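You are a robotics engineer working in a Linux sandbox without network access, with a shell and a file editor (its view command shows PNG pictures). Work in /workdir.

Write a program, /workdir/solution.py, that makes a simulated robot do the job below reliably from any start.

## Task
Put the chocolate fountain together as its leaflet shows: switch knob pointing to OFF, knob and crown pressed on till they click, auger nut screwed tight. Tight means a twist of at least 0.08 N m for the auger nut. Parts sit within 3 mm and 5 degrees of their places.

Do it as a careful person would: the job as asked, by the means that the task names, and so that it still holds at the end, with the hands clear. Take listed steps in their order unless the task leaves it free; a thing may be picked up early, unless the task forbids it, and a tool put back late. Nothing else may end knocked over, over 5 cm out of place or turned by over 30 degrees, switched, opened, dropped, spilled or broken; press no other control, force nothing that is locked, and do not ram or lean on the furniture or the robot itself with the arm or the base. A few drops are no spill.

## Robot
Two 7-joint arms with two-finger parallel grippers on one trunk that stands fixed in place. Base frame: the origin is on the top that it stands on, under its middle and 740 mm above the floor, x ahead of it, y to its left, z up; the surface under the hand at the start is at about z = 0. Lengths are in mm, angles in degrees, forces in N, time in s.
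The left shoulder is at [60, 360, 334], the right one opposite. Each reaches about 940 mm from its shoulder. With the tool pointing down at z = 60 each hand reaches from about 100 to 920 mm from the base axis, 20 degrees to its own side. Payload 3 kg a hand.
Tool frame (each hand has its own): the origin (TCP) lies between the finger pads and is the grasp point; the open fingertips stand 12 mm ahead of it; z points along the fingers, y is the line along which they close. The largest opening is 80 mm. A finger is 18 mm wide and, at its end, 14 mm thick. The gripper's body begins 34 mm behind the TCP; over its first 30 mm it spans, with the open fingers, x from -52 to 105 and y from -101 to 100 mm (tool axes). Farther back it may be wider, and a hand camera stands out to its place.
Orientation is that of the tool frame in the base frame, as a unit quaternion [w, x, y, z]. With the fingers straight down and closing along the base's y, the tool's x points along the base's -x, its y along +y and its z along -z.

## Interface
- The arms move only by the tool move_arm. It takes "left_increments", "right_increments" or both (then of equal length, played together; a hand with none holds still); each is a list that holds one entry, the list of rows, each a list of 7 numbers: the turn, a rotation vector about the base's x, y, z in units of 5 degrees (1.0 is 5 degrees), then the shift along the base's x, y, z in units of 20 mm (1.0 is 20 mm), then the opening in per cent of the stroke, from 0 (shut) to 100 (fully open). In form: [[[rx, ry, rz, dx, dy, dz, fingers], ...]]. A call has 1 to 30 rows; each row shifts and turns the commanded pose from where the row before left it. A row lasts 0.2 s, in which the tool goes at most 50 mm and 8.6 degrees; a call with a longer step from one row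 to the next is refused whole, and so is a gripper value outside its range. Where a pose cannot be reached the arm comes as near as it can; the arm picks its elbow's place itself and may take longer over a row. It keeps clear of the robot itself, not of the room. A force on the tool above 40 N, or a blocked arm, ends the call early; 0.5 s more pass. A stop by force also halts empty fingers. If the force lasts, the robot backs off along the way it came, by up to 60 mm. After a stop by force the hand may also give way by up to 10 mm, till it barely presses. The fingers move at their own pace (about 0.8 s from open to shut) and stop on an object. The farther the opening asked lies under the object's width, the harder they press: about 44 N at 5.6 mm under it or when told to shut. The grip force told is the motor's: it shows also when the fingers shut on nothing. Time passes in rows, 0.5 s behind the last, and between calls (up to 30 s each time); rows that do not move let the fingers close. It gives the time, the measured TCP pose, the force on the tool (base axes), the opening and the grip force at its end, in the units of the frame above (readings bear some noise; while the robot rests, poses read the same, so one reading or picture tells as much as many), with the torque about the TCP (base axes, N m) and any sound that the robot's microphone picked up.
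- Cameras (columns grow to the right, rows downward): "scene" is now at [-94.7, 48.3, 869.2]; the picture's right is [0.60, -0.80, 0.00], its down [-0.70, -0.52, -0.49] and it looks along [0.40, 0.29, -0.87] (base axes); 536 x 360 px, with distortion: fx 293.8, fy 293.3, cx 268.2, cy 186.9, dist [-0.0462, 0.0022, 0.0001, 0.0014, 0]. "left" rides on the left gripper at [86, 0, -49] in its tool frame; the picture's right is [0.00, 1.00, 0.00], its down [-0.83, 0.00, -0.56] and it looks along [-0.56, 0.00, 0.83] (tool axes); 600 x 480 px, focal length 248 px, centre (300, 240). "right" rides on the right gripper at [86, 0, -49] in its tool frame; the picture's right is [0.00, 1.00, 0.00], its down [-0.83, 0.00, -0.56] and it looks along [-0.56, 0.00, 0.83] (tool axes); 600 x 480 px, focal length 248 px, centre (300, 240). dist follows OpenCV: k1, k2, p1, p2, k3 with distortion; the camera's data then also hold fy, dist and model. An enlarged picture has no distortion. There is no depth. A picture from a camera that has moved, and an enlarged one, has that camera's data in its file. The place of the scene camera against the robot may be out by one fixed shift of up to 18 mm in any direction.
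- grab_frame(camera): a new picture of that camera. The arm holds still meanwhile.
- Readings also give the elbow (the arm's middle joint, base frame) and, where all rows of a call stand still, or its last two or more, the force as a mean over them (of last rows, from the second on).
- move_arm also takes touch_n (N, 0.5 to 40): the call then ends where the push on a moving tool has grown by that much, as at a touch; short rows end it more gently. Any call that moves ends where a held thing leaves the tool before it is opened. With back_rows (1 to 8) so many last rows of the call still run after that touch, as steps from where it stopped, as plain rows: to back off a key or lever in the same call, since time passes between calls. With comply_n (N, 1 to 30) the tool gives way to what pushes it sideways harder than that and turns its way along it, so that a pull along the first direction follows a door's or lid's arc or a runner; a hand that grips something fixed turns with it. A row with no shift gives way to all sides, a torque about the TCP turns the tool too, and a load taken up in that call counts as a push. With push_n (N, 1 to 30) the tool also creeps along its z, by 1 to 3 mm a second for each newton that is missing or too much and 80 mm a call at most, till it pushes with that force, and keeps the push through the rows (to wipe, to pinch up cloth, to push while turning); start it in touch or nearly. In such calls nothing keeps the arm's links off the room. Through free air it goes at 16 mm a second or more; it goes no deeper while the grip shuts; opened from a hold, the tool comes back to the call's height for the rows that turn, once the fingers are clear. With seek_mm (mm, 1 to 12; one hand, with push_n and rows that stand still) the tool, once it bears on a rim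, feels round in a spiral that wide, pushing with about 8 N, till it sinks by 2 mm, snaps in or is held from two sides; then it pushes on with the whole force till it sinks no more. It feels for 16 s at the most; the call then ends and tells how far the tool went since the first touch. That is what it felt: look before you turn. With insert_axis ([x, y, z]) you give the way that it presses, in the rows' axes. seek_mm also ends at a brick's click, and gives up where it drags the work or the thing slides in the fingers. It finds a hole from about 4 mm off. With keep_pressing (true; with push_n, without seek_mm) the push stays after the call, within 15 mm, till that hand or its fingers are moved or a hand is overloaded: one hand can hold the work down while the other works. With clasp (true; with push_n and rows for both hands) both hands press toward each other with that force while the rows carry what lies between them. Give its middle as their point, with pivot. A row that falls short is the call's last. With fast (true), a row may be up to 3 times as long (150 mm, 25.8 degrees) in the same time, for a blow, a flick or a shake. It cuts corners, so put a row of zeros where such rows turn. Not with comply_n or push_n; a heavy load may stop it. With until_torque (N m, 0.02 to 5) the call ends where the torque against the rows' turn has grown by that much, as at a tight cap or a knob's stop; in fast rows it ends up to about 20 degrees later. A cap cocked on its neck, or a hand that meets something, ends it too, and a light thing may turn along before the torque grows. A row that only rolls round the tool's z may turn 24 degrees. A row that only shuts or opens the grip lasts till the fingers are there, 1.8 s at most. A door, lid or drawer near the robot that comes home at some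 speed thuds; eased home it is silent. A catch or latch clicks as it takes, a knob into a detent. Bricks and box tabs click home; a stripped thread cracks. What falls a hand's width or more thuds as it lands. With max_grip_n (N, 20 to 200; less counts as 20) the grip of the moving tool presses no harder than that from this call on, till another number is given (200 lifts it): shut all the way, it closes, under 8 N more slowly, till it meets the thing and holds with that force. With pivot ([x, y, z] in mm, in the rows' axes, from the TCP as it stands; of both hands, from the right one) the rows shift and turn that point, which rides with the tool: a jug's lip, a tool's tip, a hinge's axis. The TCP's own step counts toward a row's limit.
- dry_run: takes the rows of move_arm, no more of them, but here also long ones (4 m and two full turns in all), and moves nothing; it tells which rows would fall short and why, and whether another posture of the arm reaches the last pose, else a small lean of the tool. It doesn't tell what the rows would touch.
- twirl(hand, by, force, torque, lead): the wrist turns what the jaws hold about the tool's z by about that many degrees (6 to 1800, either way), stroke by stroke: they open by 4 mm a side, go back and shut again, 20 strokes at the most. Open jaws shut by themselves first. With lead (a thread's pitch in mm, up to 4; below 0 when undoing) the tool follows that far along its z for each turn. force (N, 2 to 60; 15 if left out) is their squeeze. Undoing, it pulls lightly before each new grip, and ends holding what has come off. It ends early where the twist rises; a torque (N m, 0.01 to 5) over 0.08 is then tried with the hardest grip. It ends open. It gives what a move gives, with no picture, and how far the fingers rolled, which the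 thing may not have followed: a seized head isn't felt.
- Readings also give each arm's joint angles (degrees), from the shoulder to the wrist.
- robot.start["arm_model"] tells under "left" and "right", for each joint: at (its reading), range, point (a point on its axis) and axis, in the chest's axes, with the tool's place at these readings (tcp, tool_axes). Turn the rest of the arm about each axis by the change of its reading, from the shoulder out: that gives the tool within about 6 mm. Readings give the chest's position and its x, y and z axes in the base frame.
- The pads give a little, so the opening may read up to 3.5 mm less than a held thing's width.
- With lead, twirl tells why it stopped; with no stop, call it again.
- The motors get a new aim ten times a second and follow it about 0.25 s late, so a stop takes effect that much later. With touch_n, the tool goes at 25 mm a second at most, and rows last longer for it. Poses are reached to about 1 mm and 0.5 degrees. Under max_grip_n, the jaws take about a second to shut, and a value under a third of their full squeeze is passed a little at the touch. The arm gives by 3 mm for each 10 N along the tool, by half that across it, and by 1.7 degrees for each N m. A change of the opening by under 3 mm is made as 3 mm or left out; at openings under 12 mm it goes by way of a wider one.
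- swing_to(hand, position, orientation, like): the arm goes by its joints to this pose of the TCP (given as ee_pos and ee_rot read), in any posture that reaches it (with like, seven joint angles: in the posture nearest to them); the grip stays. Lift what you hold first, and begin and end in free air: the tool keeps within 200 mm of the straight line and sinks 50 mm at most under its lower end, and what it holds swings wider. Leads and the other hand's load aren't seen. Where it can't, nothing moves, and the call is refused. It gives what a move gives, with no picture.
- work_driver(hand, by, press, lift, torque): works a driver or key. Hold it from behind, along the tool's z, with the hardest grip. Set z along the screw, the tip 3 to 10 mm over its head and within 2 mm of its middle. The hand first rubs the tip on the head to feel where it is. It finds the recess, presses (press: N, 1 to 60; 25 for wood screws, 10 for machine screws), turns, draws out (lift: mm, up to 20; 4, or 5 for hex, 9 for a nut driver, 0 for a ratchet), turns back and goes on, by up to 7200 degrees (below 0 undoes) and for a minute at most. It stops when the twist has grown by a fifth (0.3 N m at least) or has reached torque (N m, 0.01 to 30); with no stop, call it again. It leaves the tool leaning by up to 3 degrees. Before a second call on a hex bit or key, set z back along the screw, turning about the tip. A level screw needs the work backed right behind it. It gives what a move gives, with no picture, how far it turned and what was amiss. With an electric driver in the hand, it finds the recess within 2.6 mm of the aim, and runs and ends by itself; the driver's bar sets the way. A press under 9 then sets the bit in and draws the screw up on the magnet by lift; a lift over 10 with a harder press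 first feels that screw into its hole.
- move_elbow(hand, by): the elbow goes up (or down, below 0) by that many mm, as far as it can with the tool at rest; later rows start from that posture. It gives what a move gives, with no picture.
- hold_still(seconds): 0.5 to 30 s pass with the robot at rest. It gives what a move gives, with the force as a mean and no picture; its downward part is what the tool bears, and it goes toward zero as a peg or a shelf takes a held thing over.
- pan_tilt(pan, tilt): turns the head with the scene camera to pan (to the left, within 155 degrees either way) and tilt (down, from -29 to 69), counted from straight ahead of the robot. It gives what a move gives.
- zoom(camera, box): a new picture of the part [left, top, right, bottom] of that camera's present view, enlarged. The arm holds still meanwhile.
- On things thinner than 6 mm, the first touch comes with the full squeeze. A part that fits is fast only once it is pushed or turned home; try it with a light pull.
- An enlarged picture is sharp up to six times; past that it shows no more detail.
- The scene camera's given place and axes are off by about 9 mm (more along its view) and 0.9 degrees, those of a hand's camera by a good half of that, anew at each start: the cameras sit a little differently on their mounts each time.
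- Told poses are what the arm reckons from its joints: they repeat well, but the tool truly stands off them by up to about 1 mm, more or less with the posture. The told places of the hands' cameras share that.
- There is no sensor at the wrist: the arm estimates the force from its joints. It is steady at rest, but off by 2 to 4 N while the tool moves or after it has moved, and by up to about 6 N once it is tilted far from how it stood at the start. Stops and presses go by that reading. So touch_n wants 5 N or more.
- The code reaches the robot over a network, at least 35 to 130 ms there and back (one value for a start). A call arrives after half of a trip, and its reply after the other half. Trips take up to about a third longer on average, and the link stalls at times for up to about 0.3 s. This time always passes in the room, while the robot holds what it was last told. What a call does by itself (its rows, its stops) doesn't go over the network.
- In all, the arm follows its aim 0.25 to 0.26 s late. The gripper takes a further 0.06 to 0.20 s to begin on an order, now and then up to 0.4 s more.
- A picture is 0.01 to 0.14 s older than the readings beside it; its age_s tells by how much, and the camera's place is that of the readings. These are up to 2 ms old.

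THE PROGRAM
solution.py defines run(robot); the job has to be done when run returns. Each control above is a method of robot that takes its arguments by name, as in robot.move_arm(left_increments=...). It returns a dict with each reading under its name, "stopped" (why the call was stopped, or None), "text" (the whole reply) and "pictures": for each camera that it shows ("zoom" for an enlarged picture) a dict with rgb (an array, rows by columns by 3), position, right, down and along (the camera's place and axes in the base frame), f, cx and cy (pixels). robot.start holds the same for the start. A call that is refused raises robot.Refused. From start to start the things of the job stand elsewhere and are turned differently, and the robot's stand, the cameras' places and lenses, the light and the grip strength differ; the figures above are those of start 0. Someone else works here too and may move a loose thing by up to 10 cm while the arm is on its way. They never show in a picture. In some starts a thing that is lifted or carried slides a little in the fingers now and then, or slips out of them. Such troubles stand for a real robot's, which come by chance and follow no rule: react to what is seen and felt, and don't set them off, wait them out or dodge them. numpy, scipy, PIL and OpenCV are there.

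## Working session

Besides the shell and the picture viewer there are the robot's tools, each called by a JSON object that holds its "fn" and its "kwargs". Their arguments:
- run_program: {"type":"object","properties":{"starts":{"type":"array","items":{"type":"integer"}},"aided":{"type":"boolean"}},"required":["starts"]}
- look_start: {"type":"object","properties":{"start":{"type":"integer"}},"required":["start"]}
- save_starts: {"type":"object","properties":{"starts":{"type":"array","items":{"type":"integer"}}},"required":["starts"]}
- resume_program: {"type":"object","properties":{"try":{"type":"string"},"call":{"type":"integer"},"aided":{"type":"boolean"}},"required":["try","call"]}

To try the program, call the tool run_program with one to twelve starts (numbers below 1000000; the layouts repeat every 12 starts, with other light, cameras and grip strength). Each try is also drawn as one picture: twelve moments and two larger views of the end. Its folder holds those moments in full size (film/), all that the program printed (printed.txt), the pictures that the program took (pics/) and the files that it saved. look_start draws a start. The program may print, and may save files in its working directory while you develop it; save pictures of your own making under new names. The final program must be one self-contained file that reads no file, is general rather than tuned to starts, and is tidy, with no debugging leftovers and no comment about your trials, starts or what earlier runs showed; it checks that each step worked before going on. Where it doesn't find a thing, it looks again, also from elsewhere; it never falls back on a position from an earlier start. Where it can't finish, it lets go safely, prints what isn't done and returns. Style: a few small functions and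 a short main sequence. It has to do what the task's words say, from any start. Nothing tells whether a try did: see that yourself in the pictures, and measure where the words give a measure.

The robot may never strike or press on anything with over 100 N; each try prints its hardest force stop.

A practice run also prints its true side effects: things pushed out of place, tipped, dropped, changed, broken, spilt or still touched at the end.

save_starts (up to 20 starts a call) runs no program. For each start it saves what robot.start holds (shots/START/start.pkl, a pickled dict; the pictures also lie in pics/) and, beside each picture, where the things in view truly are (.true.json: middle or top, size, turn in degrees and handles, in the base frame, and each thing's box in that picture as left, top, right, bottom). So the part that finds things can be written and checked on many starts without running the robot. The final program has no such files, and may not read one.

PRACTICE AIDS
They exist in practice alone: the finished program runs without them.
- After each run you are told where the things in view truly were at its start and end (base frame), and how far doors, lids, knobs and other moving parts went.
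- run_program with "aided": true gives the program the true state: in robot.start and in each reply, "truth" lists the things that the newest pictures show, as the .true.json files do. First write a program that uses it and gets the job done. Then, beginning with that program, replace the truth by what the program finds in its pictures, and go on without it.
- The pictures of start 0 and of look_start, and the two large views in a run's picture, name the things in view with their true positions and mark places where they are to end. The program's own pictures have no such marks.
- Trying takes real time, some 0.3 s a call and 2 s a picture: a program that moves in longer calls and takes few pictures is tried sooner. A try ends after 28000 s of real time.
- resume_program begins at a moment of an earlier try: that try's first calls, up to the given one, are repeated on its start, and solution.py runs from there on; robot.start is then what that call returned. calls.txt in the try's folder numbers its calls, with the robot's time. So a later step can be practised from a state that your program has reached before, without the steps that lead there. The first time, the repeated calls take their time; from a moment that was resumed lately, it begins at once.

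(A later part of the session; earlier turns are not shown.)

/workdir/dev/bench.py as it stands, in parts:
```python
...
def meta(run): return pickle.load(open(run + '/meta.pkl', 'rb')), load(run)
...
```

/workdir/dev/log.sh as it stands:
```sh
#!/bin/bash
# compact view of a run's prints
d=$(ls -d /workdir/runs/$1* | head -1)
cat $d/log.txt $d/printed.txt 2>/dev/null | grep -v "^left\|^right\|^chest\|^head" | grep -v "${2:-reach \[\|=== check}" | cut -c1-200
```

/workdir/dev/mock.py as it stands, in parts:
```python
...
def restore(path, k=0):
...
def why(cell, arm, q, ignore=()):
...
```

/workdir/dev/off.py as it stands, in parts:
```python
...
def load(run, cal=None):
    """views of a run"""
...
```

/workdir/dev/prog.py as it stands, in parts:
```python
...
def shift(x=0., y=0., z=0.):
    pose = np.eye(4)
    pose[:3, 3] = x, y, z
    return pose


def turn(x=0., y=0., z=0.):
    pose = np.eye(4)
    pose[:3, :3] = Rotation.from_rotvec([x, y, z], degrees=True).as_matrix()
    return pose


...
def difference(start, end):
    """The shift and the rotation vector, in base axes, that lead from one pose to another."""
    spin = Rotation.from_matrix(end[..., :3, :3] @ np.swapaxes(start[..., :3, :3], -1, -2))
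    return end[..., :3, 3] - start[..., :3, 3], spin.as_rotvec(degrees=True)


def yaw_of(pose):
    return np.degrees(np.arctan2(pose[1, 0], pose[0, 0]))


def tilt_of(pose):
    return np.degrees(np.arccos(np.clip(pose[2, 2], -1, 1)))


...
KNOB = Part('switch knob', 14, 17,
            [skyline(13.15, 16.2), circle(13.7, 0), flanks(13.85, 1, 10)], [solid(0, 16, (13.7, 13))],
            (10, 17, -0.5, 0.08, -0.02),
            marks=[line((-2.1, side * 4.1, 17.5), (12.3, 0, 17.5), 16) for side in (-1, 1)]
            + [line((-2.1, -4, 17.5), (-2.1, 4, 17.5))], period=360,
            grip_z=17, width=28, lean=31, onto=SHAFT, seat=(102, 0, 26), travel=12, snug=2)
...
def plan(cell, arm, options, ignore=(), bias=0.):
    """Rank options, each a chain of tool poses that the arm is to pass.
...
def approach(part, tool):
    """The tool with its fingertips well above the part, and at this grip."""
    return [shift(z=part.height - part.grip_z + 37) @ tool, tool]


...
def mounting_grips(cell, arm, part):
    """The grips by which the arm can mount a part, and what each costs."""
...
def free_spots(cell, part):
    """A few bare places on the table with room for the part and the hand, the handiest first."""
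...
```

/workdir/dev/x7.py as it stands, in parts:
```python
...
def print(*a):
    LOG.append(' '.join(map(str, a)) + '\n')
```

View /workdir/runs/040_start52/film.png

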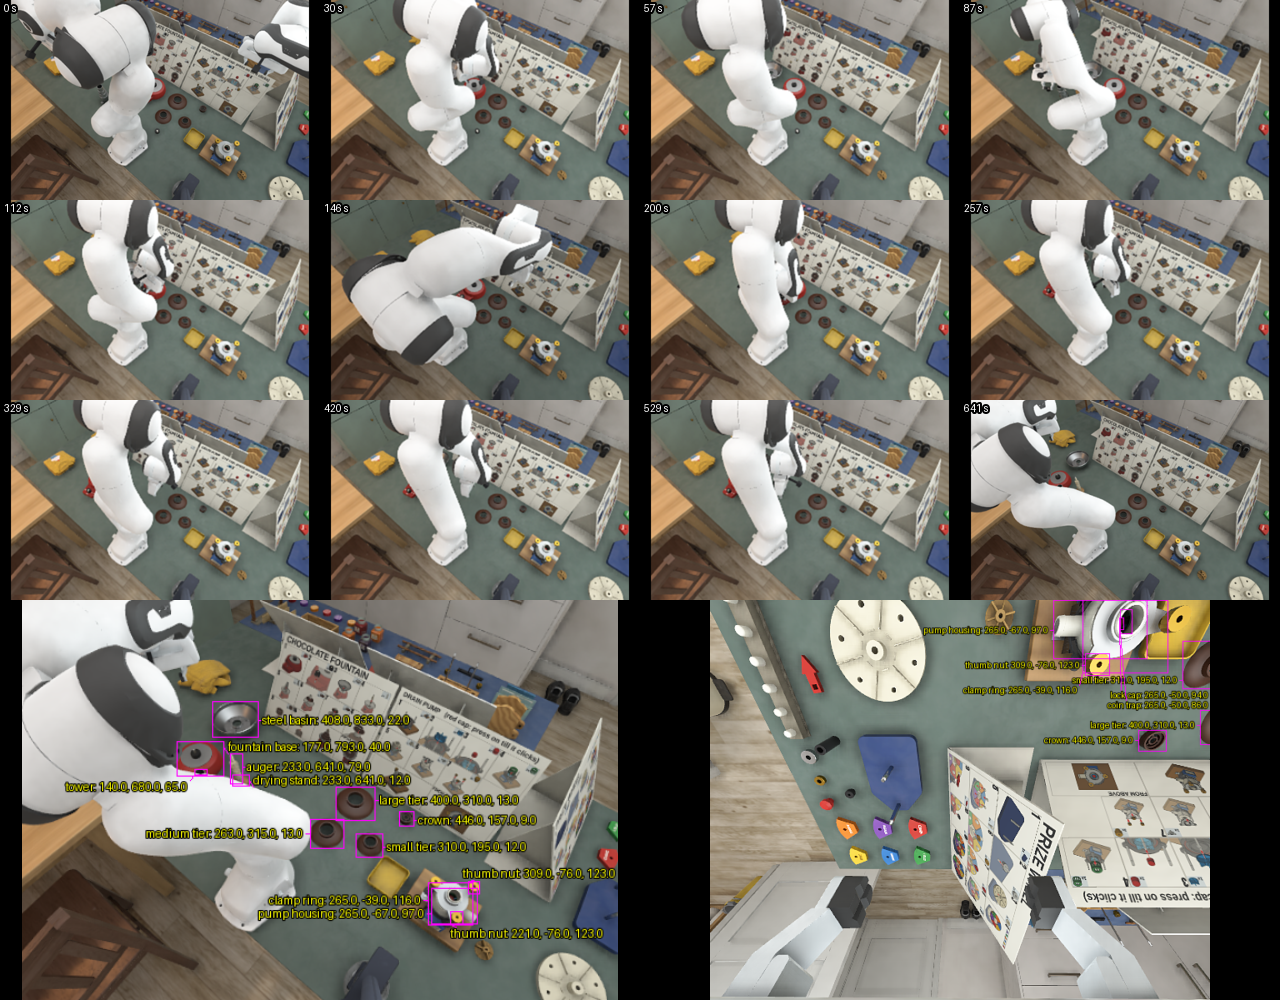

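```bash
cd /workdir && for r in 48 51 56; do echo "== $r"; dev/log.sh 040_start$r "=== check" | grep -B7 -A5 "^Trouble" | cut -c1-170 | head -40; done
```

```text
== 48
TRUE base [335.0, 466.0, 40.0] [0.0, 80.0] yaw -92.0 tilt 0
   survey: {'base': [365, 460]} missing []
[15] t=22.7 fit#10 base at [388.46 452.83   9.67] yaw 165.2 tilt 0.0 moved [23.29 -7.09  9.67] [  0.     0.   -12.48] share 0.17 (1.8s)
Trouble: the base is not where it was expected.
TRUE base [365.0, 526.0, 40.0] [0.0, 80.0] yaw -92.0 tilt 0
[34] t=57.1 any_way_up base from [332. 462.  12.] middle [309.78 468.58 -25.95] axis [-0.12 -0.91  0.4 ] tilt 66 share 0.45 (22s)
TRUE base [365.0, 526.0, 40.0] [0.0, 80.0] yaw -92.0 tilt 0
[42] t=87.7 any_way_up base from [432. 558.  12.] middle [473.18 547.45   9.19] axis [ 0.89 -0.09  0.45] tilt 63 share 0.63 (43s)
TRUE base [365.0, 526.0, 40.0] [0.0, 80.0] yaw -92.0 tilt 0
[50] t=119.4 any_way_up base from [332. 530. 132.] middle [361.41 546.61  96.59] axis [-0.44  0.69  0.58] tilt 55 share 0.48 (26s)
TRUE base [365.0, 526.0, 40.0] [0.0, 80.0] yaw -92.0 tilt 0
[58] t=147.1 any_way_up base from [464. 422.  12.] middle [482.61 421.46  -3.37] axis [0.99 0.   0.1 ] tilt 84 share 0.91 (21s)
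TRUE base [365.0, 526.0, 40.0] [0.0, 80.0] yaw -92.0 tilt 0
TRUE base [365.0, 526.0, 40.0] [0.0, 80.0] yaw -92.0 tilt 0
   survey: {'base': [443, 421]} missing []
[62] t=166.1 fit#21 base at [442.81 421.32  -7.42] yaw 88.1 tilt 84.2 moved [0. 0. 0.] [0. 0. 0.] share 0.00 (0.2s)
Trouble: the base is not where it was expected.
TRUE base [365.0, 526.0, 40.0] [0.0, 80.0] yaw -92.0 tilt 0
[81] t=198.8 any_way_up base from [332. 462.  12.] middle [316.   471.84 -14.28] axis [-0.16 -0.91  0.38] tilt 67 share 0.39 (29s)
TRUE base [365.0, 526.0, 40.0] [0.0, 80.0] yaw -92.0 tilt 0
[89] t=227.5 any_way_up base from [432. 558.  12.] middle [472.53 541.63  15.42] axis [ 0.89 -0.1   0.44] tilt 64 share 0.61 (27s)
TRUE base [365.0, 526.0, 40.0] [0.0, 80.0] yaw -92.0 tilt 0
--
   fed auger nut [ 0.38 -0.47  6.72] [-0.7  0.6 -0.4]
[465] t=827.9 move_arm stopped=stopped in row 6 (left hand): TOUCH z=[392.1, 525.1, 220.8] F=[-0.9, 1.2, 0.4] gap=22.1 {}
[466] t=889.4 twirl stopped=None z=[392.8, 524.4, 217.4] F=[0.2, 1.5, -1.4] gap=35.5 {'fingers rolled': 1090.0, 'strokes': 7}
[467] t=965.6 twirl stopped=the twist at the wrist rose to the torque asked for z=[391.3, 523.2, 214.8] F=[-0.6, 1.7, -0.6] gap=35.5 {'fingers rolled': 1089.0, 'strokes':
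[470] t=967.8 fit#158 auger nut at [392.69 524.61 191.08] yaw -166.4 tilt 0.3 moved [ 1.11 -0.02 -1.2 ] [ 0.29 -0.02  0.  ] share 0.88 (0.1s)
TRUE auger nut [393.0, 525.0, 203.0] [191.0, 215.0] yaw -97.0 tilt 0
t 977.5 calls 473
Trouble: the base is not where it was expected.
Trouble: the base is not where it was expected.
t 977.5 calls 473
== 51
[56] t=98.2 move_arm stopped=stopped in row 8 (left hand): TOUCH z=[51.5, 777.7, 19.2] F=[0.0, 0.5, 0.7] gap=26.6 {}
[62] t=107.7 reach [ 56. 778.  54.] lean 0 q [-65.  17. -20. 151.  24.  14.  -3.] plan-q [-25.  -1.  20.   1. -24.  -1.  17.] err 0.2/0.2 (6.1s)
[63] t=107.7 fit#26 switch knob at [ 56.69 778.13  -0.44] yaw 150.3 tilt 0.0 moved [ 0.69  0.13 -0.44] [0.   0.   0.28] share 0.92 (0.6s)
[65] t=110.1 reach [ 57. 778.  54.] lean 0 q [-65.  17. -20. 151.  24.  14.  -3.] plan-q [-25.  -1.  20.   1. -24.  -1.  18.] err 0.4/0.2 (1.8s)
[66] t=110.1 fit#27 switch knob at [ 56.6  778.3   -0.73] yaw 150.5 tilt 0.0 moved [-0.08  0.17 -0.73] [0.   0.   0.21] share 0.91 (0.3s)
[72] t=119.1 reach [ 56. 778.  57.] lean 0 q [-64.  17. -22. 151.  22.  15.  -2.] plan-q [-26.  -2.  22.   1. -22.  -2.  16.] err 0.3/0.2 (2.9s)
[74] t=122.6 move_arm stopped=stopped in row 8 (left hand): TOUCH z=[55.9, 778.0, 17.3] F=[-0.4, -0.9, 1.7] gap=26.4 {}
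Trouble: the left arm cannot reach the place.
TRUE switch knob [56.0, 778.0, 9.0] [0.0, 17.0] yaw -121.0 tilt 0
[96] t=161.4 any_way_up switch knob from [ 64. 774.  12.] middle [ 55.46 777.19   7.71] axis [ 0.   -0.01  1.  ] tilt 0 share 0.93 (27s)
TRUE switch knob [56.0, 778.0, 9.0] [0.0, 17.0] yaw -121.0 tilt 0
TRUE switch knob [56.0, 778.0, 9.0] [0.0, 17.0] yaw -121.0 tilt 0
   survey: {'base': [385, 474], 'switch knob': [55, 777]} missing []
--
[112] t=191.7 move_arm stopped=stopped in row 8 (left hand): TOUCH z=[51.9, 777.8, 16.4] F=[-0.6, 1.4, 0.3] gap=26.6 {}
[118] t=197.8 reach [ 52. 779.  54.] lean 0 q [-56.  19. -29. 150.  31.  16.  -8.] plan-q [-35.  -3.  29.   2. -31.  -3.  22.] err 0.5/0.3 (2.0s)
[119] t=197.8 fit#40 switch knob at [ 51.67 777.96  -0.44] yaw 149.8 tilt 0.0 moved [-0.33 -0.04 -0.44] [ 0.    0.   -0.24] share 0.89 (0.5s)
[121] t=200.4 reach [ 52. 779.  54.] lean 0 q [-56.  18. -28. 150.  32.  16.  -9.] plan-q [-35.  -3.  28.   2. -31.  -3.  23.] err 0.4/0.3 (2.0s)
[122] t=200.4 fit#41 switch knob at [ 51.64 777.72  -0.66] yaw 150.0 tilt 0.0 moved [-0.03 -0.24 -0.66] [0.   0.   0.29] share 0.92 (0.8s)
[128] t=209.8 reach [ 52. 778.  57.] lean 0 q [-56.  18. -29. 150.  31.  17.  -9.] plan-q [-35.  -3.  29.   2. -31.  -3.  23.] err 0.2/0.3 (3.8s)
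[130] t=213.6 move_arm stopped=stopped in row 8 (left hand): TOUCH z=[51.9, 777.9, 17.2] F=[-1.1, 2.2, 2.2] gap=26.2 {}
Trouble: the left arm cannot reach the place.
TRUE switch knob [52.0, 778.0, 9.0] [0.0, 17.0] yaw -121.0 tilt 0
[152] t=249.5 any_way_up switch knob from [ 60. 774.  12.] middle [ 51.76 776.73   7.72] axis [ 0.   -0.01  1.  ] tilt 0 share 0.93 (20s)
TRUE switch knob [52.0, 778.0, 9.0] [0.0, 17.0] yaw -121.0 tilt 0
TRUE switch knob [52.0, 778.0, 9.0] [0.0, 17.0] yaw -121.0 tilt 0
   survey: {'base': [385, 474], 'switch knob': [52, 777]} missing []
--
[480] t=688.8 move_arm stopped=stopped in row 7 (left hand): TOUCH z=[385.9, 473.1, 220.6] F=[0.4, -0.3, 3.1] gap=22.3 {}
[481] t=750.2 twirl stopped=None z=[385.1, 474.3, 217.5] F=[0.2, -0.1, 1.2] gap=35.5 {'fingers rolled': 1060.0, 'strokes': 7}
[482] t=809.5 twirl stopped=None z=[384.8, 473.9, 215.5] F=[1.7, 1.4, 0.4] gap=35.5 {'fingers rolled': 900.0, 'strokes': 6}
[483] t=842.8 twirl stopped=the twist at the wrist rose to the torque asked for z=[385.2, 473.9, 214.8] F=[0.7, 1.5, 1.5] gap=35.5 {'fingers rolled': 217.0, 'strokes': 4}
[486] t=844.8 fit#154 auger nut at [385.23 474.04 191.19] yaw -18.3 tilt 0.3 moved [-0.01 -0.35 -0.7 ] [0.03 0.25 0.  ] share 0.89 (0.1s)
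TRUE auger nut [385.0, 474.0, 203.0] [191.0, 215.0] yaw -155.0 tilt 0
t 849.2 calls 488
Trouble: the left arm cannot reach the place.
Trouble: the left arm cannot reach the place.
t 849.2 calls 488
== 56
TRUE base [316.0, 471.0, 40.0] [0.0, 80.0] yaw -91.0 tilt 0
   survey: {'base': [342, 471]} missing []
[15] t=22.7 fit#10 base at [312.16 478.11  16.34] yaw 176.8 tilt 0.0 moved [-30.17   7.34  16.34] [ 0.    0.   -2.99] share 0.27 (2.0s)
Trouble: the base is not where it was expected.
TRUE base [249.0, 470.0, 40.0] [0.0, 80.0] yaw -92.0 tilt 0
[34] t=57.5 any_way_up base from [244. 470.  12.] middle [278.5  468.5   43.83] axis [-0.01 -0.01  1.  ] tilt 1 share 0.99 (22s)
TRUE base [249.0, 470.0, 40.0] [0.0, 80.0] yaw -92.0 tilt 0
TRUE base [249.0, 470.0, 40.0] [0.0, 80.0] yaw -92.0 tilt 0
   survey: {'base': [279, 469]} missing []
--
   fed auger nut [ 0.01 -0.12  7.09] [ 0.  -0.1 -0.4]
[410] t=625.5 move_arm stopped=stopped in row 7 (left hand): TOUCH z=[356.9, 509.8, 220.6] F=[1.1, 0.1, 1.0] gap=22.3 {}
[411] t=689.1 twirl stopped=None z=[357.2, 509.0, 218.4] F=[0.1, 1.2, -0.1] gap=35.4 {'fingers rolled': 1120.0, 'strokes': 7}
[412] t=766.2 twirl stopped=the twist at the wrist rose to the torque asked for z=[357.4, 508.8, 214.8] F=[-0.3, 1.6, 0.6] gap=35.6 {'fingers rolled': 1039.0, 'strokes': 
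[415] t=768.3 fit#142 auger nut at [356.24 509.59 191.18] yaw 111.0 tilt 0.2 moved [ 0.45  0.37 -0.89] [ 0.06 -0.22 -0.  ] share 0.92 (0.1s)
TRUE auger nut [357.0, 509.0, 203.0] [191.0, 215.0] yaw 155.0 tilt 0
t 778.3 calls 418
Trouble: the base is not where it was expected.
t 778.3 calls 418
```

```bash
cd /workdir && for r in 49 55 58 59; do echo "== $r"; dev/log.sh 040_start$r "=== check" | grep -B3 -A6 "^Trouble" | cut -c1-190 | head -11; done
```

```text
== 49
[242] t=364.4 fit#94 medium tier at [103.55 779.3    0.03] yaw 150.0 tilt 0.0 moved [-0.45  1.3   0.03] [0. 0. 0.] share 0.83 (0.4s)
[247] t=371.2 fit#95 medium tier HELD at [102.92 778.99  32.8 ] yaw 151.1 tilt 0.2 moved [-0.84 -1.03 -0.22] [0.17 0.2  0.99] share 0.97 (0.5s)
[249] t=373.4 move_arm stopped=stopped in row 5 (left hand): the held thing left the tool z=[278.7, 720.7, 135.0] F=[1.5, 1.8, 0.7] gap=11.5 {}
Trouble: the medium tier slipped out of the fingers.
TRUE medium tier [222.0, 757.0, 19.0] [-3.0, 40.0] yaw 41.0 tilt 7
[268] t=404.5 any_way_up medium tier from [264. 338.  12.] middle [287.91 325.81  38.62] axis [ 0.93  0.16 -0.34] tilt 110 share 0.07 (48s)
TRUE medium tier [222.0, 757.0, 19.0] [-3.0, 40.0] yaw 41.0 tilt 7
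[275] t=436.0 any_way_up medium tier from [220. 754.  12.] middle [221.44 757.3   18.44] axis [0.   0.12 0.99] tilt 7 share 0.96 (32s)
TRUE medium tier [222.0, 757.0, 19.0] [-3.0, 40.0] yaw 41.0 tilt 7
TRUE medium tier [222.0, 757.0, 19.0] [-3.0, 40.0] yaw 41.0 tilt 7
--
== 55
[241] t=376.4 fit#94 medium tier at [152.73 772.3   -1.03] yaw 90.0 tilt 0.0 moved [ 0.73  2.3  -1.03] [0. 0. 0.] share 0.83 (0.5s)
[246] t=383.0 fit#95 medium tier HELD at [153.09 771.6   32.35] yaw 87.9 tilt 0.3 moved [-0.76 -0.82 -1.04] [ 0.19 -0.09 -2.29] share 0.95 (0.6s)
[248] t=386.3 move_arm stopped=stopped in row 10 (left hand): the held thing left the tool z=[396.8, 590.4, 228.4] F=[-0.5, -0.6, 0.2] gap=11.8 {'heard': 'thud'}
Trouble: the medium tier slipped out of the fingers.
TRUE medium tier [368.0, 637.0, 13.0] [0.0, 25.0] yaw -33.0 tilt 0
[269] t=417.4 any_way_up medium tier from [196. 346.  12.] middle [166.12 359.53  26.66] axis [ 0.82  0.14 -0.56] tilt 124 share 0.20 (53s)
TRUE medium tier [368.0, 637.0, 13.0] [0.0, 25.0] yaw -33.0 tilt 0
[276] t=451.0 any_way_up medium tier from [364. 638.  12.] middle [367.91 638.62  11.53] axis [ 0. -0.  1.] tilt 0 share 0.96 (27s)
TRUE medium tier [368.0, 637.0, 13.0] [0.0, 25.0] yaw -33.0 tilt 0
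TRUE medium tier [368.0, 637.0, 13.0] [0.0, 25.0] yaw -33.0 tilt 0
--
== 58
[63] t=102.8 fit#27 switch knob at [ 99.81 779.28   0.25] yaw 59.9 tilt 0.0 moved [-0.06  0.11  0.25] [ 0.    0.   -0.14] share 0.92 (0.9s)
[68] t=108.9 fit#28 switch knob HELD at [ 99.38 779.29  36.62] yaw 59.7 tilt 0.7 moved [ 0.11 -0.03 -0.  ] [-0.43  0.68 -0.48] share 0.99 (0.7s)
[70] t=110.9 move_arm stopped=stopped in row 4 (left hand): the held thing left the tool z=[116.5, 757.8, 54.6] F=[-1.6, 0.1, -0.6] gap=0.0 {}
Trouble: the switch knob slipped out of the fingers.
TRUE switch knob [107.0, 750.0, 9.0] [0.0, 17.0] yaw 142.0 tilt 0
[90] t=153.2 any_way_up switch knob from [164. 198.  12.] middle [154.63 198.23  21.  ] axis [-0.66 -0.21 -0.72] tilt 136 share 0.11 (26s)
TRUE switch knob [107.0, 750.0, 9.0] [0.0, 17.0] yaw 142.0 tilt 0
[98] t=179.6 any_way_up switch knob from [116. 746.  12.] middle [106.48 749.04   8.37] axis [0.01 0.   1.  ] tilt 1 share 0.95 (18s)
TRUE switch knob [107.0, 750.0, 9.0] [0.0, 17.0] yaw 142.0 tilt 0
TRUE switch knob [107.0, 750.0, 9.0] [0.0, 17.0] yaw 142.0 tilt 0
--
== 59
[166] t=250.6 reach [217. 759. 167.] lean 0 q [-38.  -4. -30. 151.  -3.  33.  -3.] plan-q [-30.   0.  31.   0.   3.  -0.  -3.] err 0.3/0.1 (1.9s)
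[167] t=250.6 fit#70 tower at [217.07 759.11  -0.32] yaw 108.0 tilt 0.0 moved [ 0.4   0.01 -0.32] [0.   0.   0.07] share 0.92 (1.3s)
[171] t=258.5 move_arm stopped=stopped in row 8 (left hand): the held thing left the tool z=[217.2, 759.2, 167.2] F=[0.9, 0.3, -1.8] gap=0.0 {}
Trouble: the tower slipped out of the fingers.
TRUE tower [336.0, 738.0, 21.0] [-37.0, 78.0] yaw -117.0 tilt 98
[190] t=290.9 any_way_up tower from [332. 734.  12.] middle [335.53 730.19  24.11] axis [ 0.97 -0.22 -0.14] tilt 98 share 0.85 (39s)
TRUE tower [336.0, 738.0, 21.0] [-37.0, 78.0] yaw -117.0 tilt 98
TRUE tower [336.0, 738.0, 21.0] [-37.0, 78.0] yaw -117.0 tilt 98
   survey: {'base': [383, 481], 'tower': [273, 744]} missing []
[194] t=311.1 reach [383. 720.  70.] lean 15 q [ -9.  29. -40. 129.  36.  47.  94.] plan-q [-41.  -7.  39.   2. -25.  -7.  17.] err 0.7/0.3 (2.3s)
--
```

```bash
cd /workdir && dev/log.sh 040_start51 "=== check\|fit#\|TRUE" | sed -n 2,40p | cut -c1-230; cat dev/t27.py
```

```text
   survey: {'base': [385, 474], 'switch knob': [100, 239]} missing []
[42] t=73.1 reach [102. 236.  57.] lean 55 q [  3.  20.  49. 165. -12.  59.  18.] plan-q [ 65.  -8. -54.   0.  23.  -1. -18.] err 0.5/0.2 (5.4s)
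[46] t=77.3 reach [103. 236.  57.] lean 55 q [  3.  20.  49. 165. -12.  58.  17.] plan-q [ 64.  -8. -54.   0.  22.  -0. -18.] err 0.3/0.1 (4.5s)
[54] t=94.4 reach [ 51. 778.  61.] lean 55 q [-89.  26. -19. 138.  72.  68.  17.] plan-q [-18.  -2.  18.   1.  -5.  -7.   2.] err 0.7/0.1 (9.8s)
[56] t=98.2 move_arm stopped=stopped in row 8 (left hand): TOUCH z=[51.5, 777.7, 19.2] F=[0.0, 0.5, 0.7] gap=26.6 {}
[62] t=107.7 reach [ 56. 778.  54.] lean 0 q [-65.  17. -20. 151.  24.  14.  -3.] plan-q [-25.  -1.  20.   1. -24.  -1.  17.] err 0.2/0.2 (6.1s)
[65] t=110.1 reach [ 57. 778.  54.] lean 0 q [-65.  17. -20. 151.  24.  14.  -3.] plan-q [-25.  -1.  20.   1. -24.  -1.  18.] err 0.4/0.2 (1.8s)
[72] t=119.1 reach [ 56. 778.  57.] lean 0 q [-64.  17. -22. 151.  22.  15.  -2.] plan-q [-26.  -2.  22.   1. -22.  -2.  16.] err 0.3/0.2 (2.9s)
[74] t=122.6 move_arm stopped=stopped in row 8 (left hand): TOUCH z=[55.9, 778.0, 17.3] F=[-0.4, -0.9, 1.7] gap=26.4 {}
Trouble: the left arm cannot reach the place.
[96] t=161.4 any_way_up switch knob from [ 64. 774.  12.] middle [ 55.46 777.19   7.71] axis [ 0.   -0.01  1.  ] tilt 0 share 0.93 (27s)
   survey: {'base': [385, 474], 'switch knob': [55, 777]} missing []
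[100] t=175.6 reach [ 56. 777.  53.] lean 0 q [-57.  18. -27. 150.  32.  15. -10.] plan-q [-33.  -3.  27.   2. -32.  -3.  23.] err 0.1/0.1 (3.3s)
[103] t=178.6 reach [ 55. 777.  53.] lean 0 q [-58.  18. -26. 150.  33.  15. -10.] plan-q [-33.  -3.  26.   2. -33.  -3.  24.] err 0.3/0.2 (3.2s)
[110] t=188.1 reach [ 53. 778.  57.] lean 0 q [-56.  18. -29. 150.  31.  17.  -8.] plan-q [-35.  -3.  29.   2. -31.  -4.  22.] err 0.5/0.3 (3.9s)
[112] t=191.7 move_arm stopped=stopped in row 8 (left hand): TOUCH z=[51.9, 777.8, 16.4] F=[-0.6, 1.4, 0.3] gap=26.6 {}
[118] t=197.8 reach [ 52. 779.  54.] lean 0 q [-56.  19. -29. 150.  31.  16.  -8.] plan-q [-35.  -3.  29.   2. -31.  -3.  22.] err 0.5/0.3 (2.0s)
[121] t=200.4 reach [ 52. 779.  54.] lean 0 q [-56.  18. -28. 150.  32.  16.  -9.] plan-q [-35.  -3.  28.   2. -31.  -3.  23.] err 0.4/0.3 (2.0s)
[128] t=209.8 reach [ 52. 778.  57.] lean 0 q [-56.  18. -29. 150.  31.  17.  -9.] plan-q [-35.  -3.  29.   2. -31.  -3.  23.] err 0.2/0.3 (3.8s)
[130] t=213.6 move_arm stopped=stopped in row 8 (left hand): TOUCH z=[51.9, 777.9, 17.2] F=[-1.1, 2.2, 2.2] gap=26.2 {}
Trouble: the left arm cannot reach the place.
[152] t=249.5 any_way_up switch knob from [ 60. 774.  12.] middle [ 51.76 776.73   7.72] axis [ 0.   -0.01  1.  ] tilt 0 share 0.93 (20s)
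   survey: {'base': [385, 474], 'switch knob': [52, 777]} missing []
[156] t=262.2 reach [ 51. 776.  52.] lean 0 q [-46.  21. -37. 149.  44.  18.  71.] plan-q [-45.  -6.  37.   3. -44.  -6.  32.] err 0.6/0.1 (2.4s)
[159] t=265.1 reach [ 52. 777.  53.] lean 0 q [-46.  21. -37. 149.  44.  18.  71.] plan-q [-45.  -6.  37.   3. -44.  -6.  32.] err 0.2/0.1 (2.4s)
[166] t=274.7 reach [ 84. 818.  57.] lean 0 q [-48.  23. -33. 142.  36.  21.  52.] plan-q [-39.  -5.  33.   2. -36.  -4.  26.] err 0.3/0.2 (4.0s)
[168] t=278.7 move_arm stopped=stopped in row 8 (left hand): TOUCH z=[83.7, 818.4, 15.8] F=[-0.8, 0.4, 3.5] gap=26.6 {}
[174] t=289.8 reach [ 84. 818.  56.] lean 19 q [-57.  21. -29. 145. -42.  11. -73.] plan-q [-10.  -1.   9.  -1.  -8.   2.   6.] err 0.4/0.1 (5.4s)
[177] t=291.6 reach [ 84. 818.  55.] lean 19 q [-58.  22. -29. 145. -42.  11. -72.] plan-q [-10.  -1.   9.  -1.  -9.   2.   6.] err 0.5/0.1 (1.3s)
[185] t=302.6 reach [306. 495.  94.] lean 20 q [-30.  -3.   1. 164.  -2.  40.  -2.] plan-q [ 1. -0. -1.  0. -0. -0.  0.] err 0.3/0.1 (5.5s)
   fed switch knob [0.38 0.73 2.87] [-0.3  0.8  1.4]
[196] t=312.9 move_arm stopped=None z=[284.1, 485.3, 44.5] F=[-5.2, -1.0, 16.8] gap=26.8 {'heard': 'snap'}
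   survey: {'base': [385, 474], 'basin': [384, 689]} missing []
[213] t=334.1 reach [384. 474. 117.] lean 0 q [-50.  -7.  34. 166.  12.  21.  57.] plan-q [ 31.   1. -33.   0. -12.  -1.   8.] err 0.3/0.2 (1.8s)
[217] t=338.0 reach [384. 689.  81.] lean 8 q [-65.  17.  17. 140.  -0.  30.  37.] plan-q [ 17.  -1. -16.  -0.   9.   1.  -6.] err 0.3/0.3 (1.6s)
[220] t=339.8 reach [386. 689.  81.] lean 8 q [-64.  17.  17. 140.  -1.  30.  38.] plan-q [ 17.  -1. -16.  -0.  10.   0.  -7.] err 0.4/0.2 (1.1s)
[228] t=350.9 reach [384. 472. 135.] lean 8 q [-50. -10.  32. 162.  18.  34.  20.] plan-q [ 32.   1. -34.   0. -10.  -1.   7.] err 0.3/0.1 (2.6s)
   fed basin [-0.14  0.78  0.54] [-0.6  0.3 -1.3]
   survey: {'base': [384, 473], 'auger': [173, 641]} missing []
from t20 import *
_route = prog.route
def route(cell, arm, goal):
    t0=time.time(); way = _route(cell, arm, goal)
    ends=np.array([arm.joints, goal])
    print('   route', arm.joints.round(), '->', goal.round(), 'gaps', clearance(cell, arm, ends), None if way is None else (len(way), arm.can_move(*arm.links(way)[0])), f'{time.time()-t0:.1f}s')
    if way is not None: print('      ', [a.round().astype(int).tolist() for a in clearance(cell, arm, way)])
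    if way is None: print('      ', why(cell, arm, arm.joints), why(cell, arm, goal), arm.links(ends)[0][:, 2, 2])
    return way
k=int(sys.argv[1]); name=sys.argv[2]
r = Mock(k); r.verbose = False; r.state['stopped'] = None; c = Cell(r); T = full_truth(k); arm = c.left
for part in (BASE, *STEPS): c.where[part] = tp(T, part)
c.where[SHAFT] = c.where[BASE] @ shift(*SHAFT.seat); c.where[STAND] = c.where[AUGER] @ shift(z=-12)
park(c, c.right); reach(c, arm, [[LOOKOUTS[0]]])
prog.route = route
for part in STEPS:
    if name not in part.name:
        c.where[part] = c.seat(part); c.mounted.append(part); continue
    print(part.name, c.where[part][:3,3], yaw_of(c.where[part]))
    arm.next_gap = part.width - 1
    try:
        fetch(c, arm, part); feed(c, arm); release(c, arm)
    except Stuck as e: print('FAIL', e)
    break
```

```bash
cd /workdir/dev && export OMP_NUM_THREADS=1 OPENBLAS_NUM_THREADS=1 && cat t20.py && ls ../runs/040_start51/ && cat > t30.py <<'E'
from mock import *
from prog import *
import prog
r, c = restore('/workdir/runs/040_start51/ck_switch_knob_held.pkl', 3); arm = c.left; r.verbose=False; r.state['stopped']=None
arm.part=None; arm.opening=40
holds, costs = mounting_grips(c, arm, KNOB)
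print(len(holds), [(round(180-tilt_of(h)), round(yaw_of(h @ turn(y=180))), round(k)) for h,k in zip(holds,costs)])
print({p.name: v[:3,3].round().tolist() for p,v in c.where.items()})
for spot in [(56,778),(52,778),(84,818)]:
  for yaw in (150,):
    c.where[KNOB] = shift(*spot) @ turn(z=yaw)
    a = plan(c, arm, [[c.where[KNOB] @ g] for g in holds], [KNOB]); b = plan(c, arm, [approach(KNOB, c.where[KNOB] @ g) for g in holds], [KNOB], costs)
    print(spot, yaw, [(round(x[0]), x[1]) for x in a], [(round(x[0]), x[1], x[2].round(), why(c, arm, x[2], [KNOB])) for x in b])
print(free_spots(c, KNOB))
E
python3 t30.py
```

```text
# planner-only walk through the job on the true layouts
from mock import *
from prog import *
import prog
names = {'base': 'fountain base', 'basin': 'steel basin'}
def tp(T, part):
    t = T[names.get(part.name, part.name)]; x, y, z = t['centre']
    if part is BASE: return shift(x, y) @ turn(z=t['yaw'] - 90) @ shift(-27.5)
    return shift(x, y, t['foot_top_z'][0]) @ turn(z=t['yaw'] - 90)
import glob, pickle
def full_truth(k):
    T = truth(k)
    run = {0: '009_start0'}.get(k, f'010_start{k + 12}')
    m = pickle.load(open(f'/workdir/runs/{run}/meta.pkl', 'rb'))
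    m = m['meta'] if isinstance(m, dict) else m
    for e in m[:3]:
        t = e.get('truth') or []
        for thing in (t['things'] if isinstance(t, dict) else t): T.setdefault(thing['name'], thing)
    return T
prog.examine = lambda *a, **k: None
prog.check_hold = lambda *a: None
prog.free_spots = lambda cell, part: [s for s in (np.array(v, float) for v in ([80, 780, 0], [20, 760, 0], [130, 750, 0], [60, 850, 0], [140, 850, 0]))
        if cell.room()[norm(SPOTS - s, axis=1).argmin()] > part.radius + 30]
def fingers(s, o, **k):
    s.opening = o; s.gap = s.next_gap
Arm.fingers = fingers
_reach = prog.reach
LOG = []
def reach(cell, arm, options, *a, **k):
    i = _reach(cell, arm, options, *a, **k); LOG.append(f'{180 - tilt_of(arm.pose):.0f}/{arm.joints[3]:.0f}'); return i
prog.reach = reach
if __name__ == '__main__':
  for k in map(int, sys.argv[1:]):
    r = Mock(k); r.verbose = False; r.state['stopped'] = None; c = Cell(r); T = full_truth(k); arm = c.left
    for part in (BASE, *STEPS):
        c.where[part] = tp(T, part)
    c.where[SHAFT] = c.where[BASE] @ shift(*SHAFT.seat); c.where[STAND] = c.where[AUGER] @ shift(z=-12)
    park(c, c.right); reach(c, arm, [[LOOKOUTS[0]]])
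    print(k, 'base r', norm(c.where[BASE][:2, 3] - [60, 360]).round())
    prog.calibrate = lambda *a: None; arm.next_gap = 31; make_room(c, arm); c.where[SHAFT] = c.where[BASE] @ shift(*SHAFT.seat); print('   base', c.where[BASE][:3, 3], LOG)
    for part in STEPS:
        t0 = time.time(); LOG.clear(); arm.next_gap = part.width - 1
        try:
            fetch(c, arm, part); feed(c, arm); release(c, arm)
        except Stuck as e:
            LOG.append('FAIL ' + str(e)); arm.part = None
        c.where[part] = c.seat(part); c.mounted.append(part)
        print('  ', part.name, LOG, f'{time.time() - t0:.0f}s', flush=True)
        reach(c, arm, [[LOOKOUTS[1]]])
calls.txt
ck_auger_done.pkl
ck_auger_held.pkl
ck_auger_nut_done.pkl
ck_auger_nut_fed.pkl
ck_auger_nut_held.pkl
ck_basin_done.pkl
ck_basin_held.pkl
ck_crown_done.pkl
ck_crown_fed.pkl
ck_crown_held.pkl
ck_large_tier_done.pkl
ck_large_tier_held.pkl
ck_medium_tier_done.pkl
ck_medium_tier_held.pkl
ck_small_tier_done.pkl
ck_small_tier_held.pkl
ck_switch_knob_done.pkl
ck_switch_knob_held.pkl
ck_tower_done.pkl
ck_tower_held.pkl
film
film.png
log.txt
meta.pkl
pics
printed.txt
solution.py
9 [(19, 165, 193), (19, 180, 161), (19, -165, 162), (19, -150, 176), (31, 150, 196), (31, 165, 155), (31, 180, 129), (31, -165, 145), (31, -150, 160)]
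{'base': [385.0, 474.0, 0.0], 'switch shaft': [283.0, 484.0, 26.0], 'basin': [385.0, 690.0, 0.0], 'large tier': [400.0, 310.0, 0.0], 'medium tier': [215.0, 317.0, 0.0], 'small tier': [311.0, 195.0, 0.0], 'tower': [133.0, 730.0, 0.0], 'drying stand': [173.0, 640.0, 0.0], 'crown': [440.0, 185.0, 0.0], 'auger nut': [188.0, 507.0, 0.0], 'auger': [173.0, 640.0, 12.0]}
(56, 778) 150 [] []
(52, 778) 150 [] []
(84, 818) 150 [(101, np.int64(1))] [(254, np.int64(1), array([-67.,  20., -21., 144., -51.,  13., -67.]), [(8.4, 'tower1', 10), (11.5, 'tower0', 10), (17.3, 'tower2', 10)])]
[array([244., 738.,   0.]), array([212., 774.,   0.]), array([268., 778.,   0.]), array([188., 814.,   0.]), array([236., 814.,   0.])]
```

```bash
cd /workdir && cat > dev/vstat.py <<'E'
import sys, glob, pickle, numpy as np
sys.path.insert(0, '/workdir/dev'); from prog import *
np.set_printoptions(precision=1, suppress=True, linewidth=190)
S = {}
for d in sorted(sum((glob.glob(f'/workdir/runs/{r}*') for r in sys.argv[1:]), [])):
    for f in pickle.load(open(d + '/meta.pkl', 'rb'))['fits']:
        if tuple(f['leeway']) == (2, 2, 3, 1, 1): k = 'verify'
        elif f['pivot'][2, 2] < 0: k = 'held'
        elif f['ranges'][0] == 10: k = 'hover'
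        elif f['ranges'][0] == 6: k = 'seat'
        else: continue
        o = difference(f['pose'], f['out'])[0]
        S.setdefault((k, f['part']), []).append([norm(o[:2]), o[2], tilt_of(f['out']), 100 * f['share']])
for k in sorted(S):
    a = np.array(S[k]); print(f'{k[0]:7}{k[1]:13}{len(a):3} xy med/max {np.median(a[:,0]):.1f}/{a[:,0].max():.1f} z {a[:,1].min():.1f}..{np.median(a[:,1]):.1f}..{a[:,1].max():.1f} tilt max {a[:,2].max():.1f} share', np.sort(a[:, 3])[:3].round().astype(int), round(np.median(a[:, 3])))
E
python3 dev/vstat.py 040
```

```text
held   auger         22 xy med/max 0.3/1.3 z -0.7..-0.1..1.3 tilt max 0.5 share [82 82 84] 87
held   auger nut     22 xy med/max 0.3/1.7 z -4.7..0.1..1.1 tilt max 1.5 share [84 87 87] 92
held   basin         22 xy med/max 0.2/1.1 z -1.2..-0.0..0.9 tilt max 0.4 share [84 85 87] 92
held   crown         22 xy med/max 0.1/1.2 z -1.1..-0.0..0.9 tilt max 0.4 share [93 94 97] 98
held   large tier    22 xy med/max 0.2/1.4 z -4.2..-0.0..0.9 tilt max 0.4 share [87 90 91] 94
held   medium tier   24 xy med/max 0.3/1.3 z -1.0..-0.0..0.6 tilt max 7.3 share [91 93 94] 96
held   small tier    22 xy med/max 0.1/1.2 z -0.8..0.0..1.1 tilt max 0.6 share [88 92 92] 96
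held   switch knob   27 xy med/max 0.6/1.8 z -1.4..-0.1..0.5 tilt max 10.1 share [93 93 97] 98
held   tower         22 xy med/max 0.3/1.3 z -1.4..-0.1..0.1 tilt max 0.6 share [85 85 87] 91
hover  auger         22 xy med/max 0.4/3.9 z 0.0..0.0..0.0 tilt max 0.0 share [76 78 79] 83
hover  auger nut     21 xy med/max 1.0/1.8 z 0.0..0.0..0.0 tilt max 0.0 share [74 75 83] 90
hover  base          12 xy med/max 0.4/0.9 z 0.0..0.0..0.0 tilt max 0.0 share [91 93 93] 95
hover  basin         22 xy med/max 0.5/2.9 z 0.0..0.0..0.0 tilt max 0.0 share [91 91 94] 95
hover  crown         11 xy med/max 1.7/3.6 z 0.0..0.0..0.0 tilt max 0.0 share [96 97 97] 98
hover  large tier    11 xy med/max 1.2/2.1 z 0.0..0.0..0.0 tilt max 0.0 share [79 79 80] 82
hover  medium tier   23 xy med/max 0.8/2.4 z 0.0..0.0..0.0 tilt max 0.2 share [81 83 83] 90
hover  small tier    11 xy med/max 0.8/1.7 z 0.0..0.0..0.0 tilt max 0.0 share [91 92 93] 94
hover  switch knob   60 xy med/max 0.3/2.5 z 0.0..0.0..0.0 tilt max 0.7 share [88 89 89] 93
hover  tower         24 xy med/max 0.3/3.0 z 0.0..0.0..0.0 tilt max 0.0 share [83 84 84] 89
seat   auger         11 xy med/max 0.7/1.1 z 0.9..1.3..2.1 tilt max 0.0 share [79 83 85] 89
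seat   basin         22 xy med/max 0.5/0.8 z -1.1..-0.4..0.2 tilt max 0.0 share [94 96 97] 98
seat   switch shaft  13 xy med/max 0.6/3.2 z -0.3..-0.0..0.3 tilt max 0.0 share [63 89 89] 96
seat   tower         44 xy med/max 0.5/1.3 z -1.2..0.2..1.4 tilt max 0.0 share [77 82 85] 93
verify auger         11 xy med/max 0.5/0.7 z 0.3..0.6..2.3 tilt max 0.3 share [75 76 80] 84
verify auger nut     11 xy med/max 0.7/1.8 z -1.8..-1.3..-0.6 tilt max 0.5 share [88 88 89] 91
verify basin         11 xy med/max 0.4/0.9 z -0.8..-0.3..0.2 tilt max 0.3 share [93 94 95] 96
verify crown         11 xy med/max 0.4/0.5 z -1.3..-0.9..-0.5 tilt max 0.4 share [91 91 93] 96
verify large tier    11 xy med/max 0.6/0.8 z -1.3..-0.7..-0.0 tilt max 1.1 share [88 89 90] 91
verify medium tier   11 xy med/max 0.4/1.2 z -0.7..-0.1..0.1 tilt max 0.9 share [81 85 85] 88
verify small tier    11 xy med/max 0.4/1.0 z -1.5..-1.0..-0.3 tilt max 0.7 share [78 80 86] 90
verify switch knob   12 xy med/max 0.5/1.8 z -2.2..0.1..1.5 tilt max 2.9 share [92 94 94] 95
verify tower         11 xy med/max 0.4/0.8 z -0.2..0.5..0.7 tilt max 0.3 share [92 92 93] 95
```

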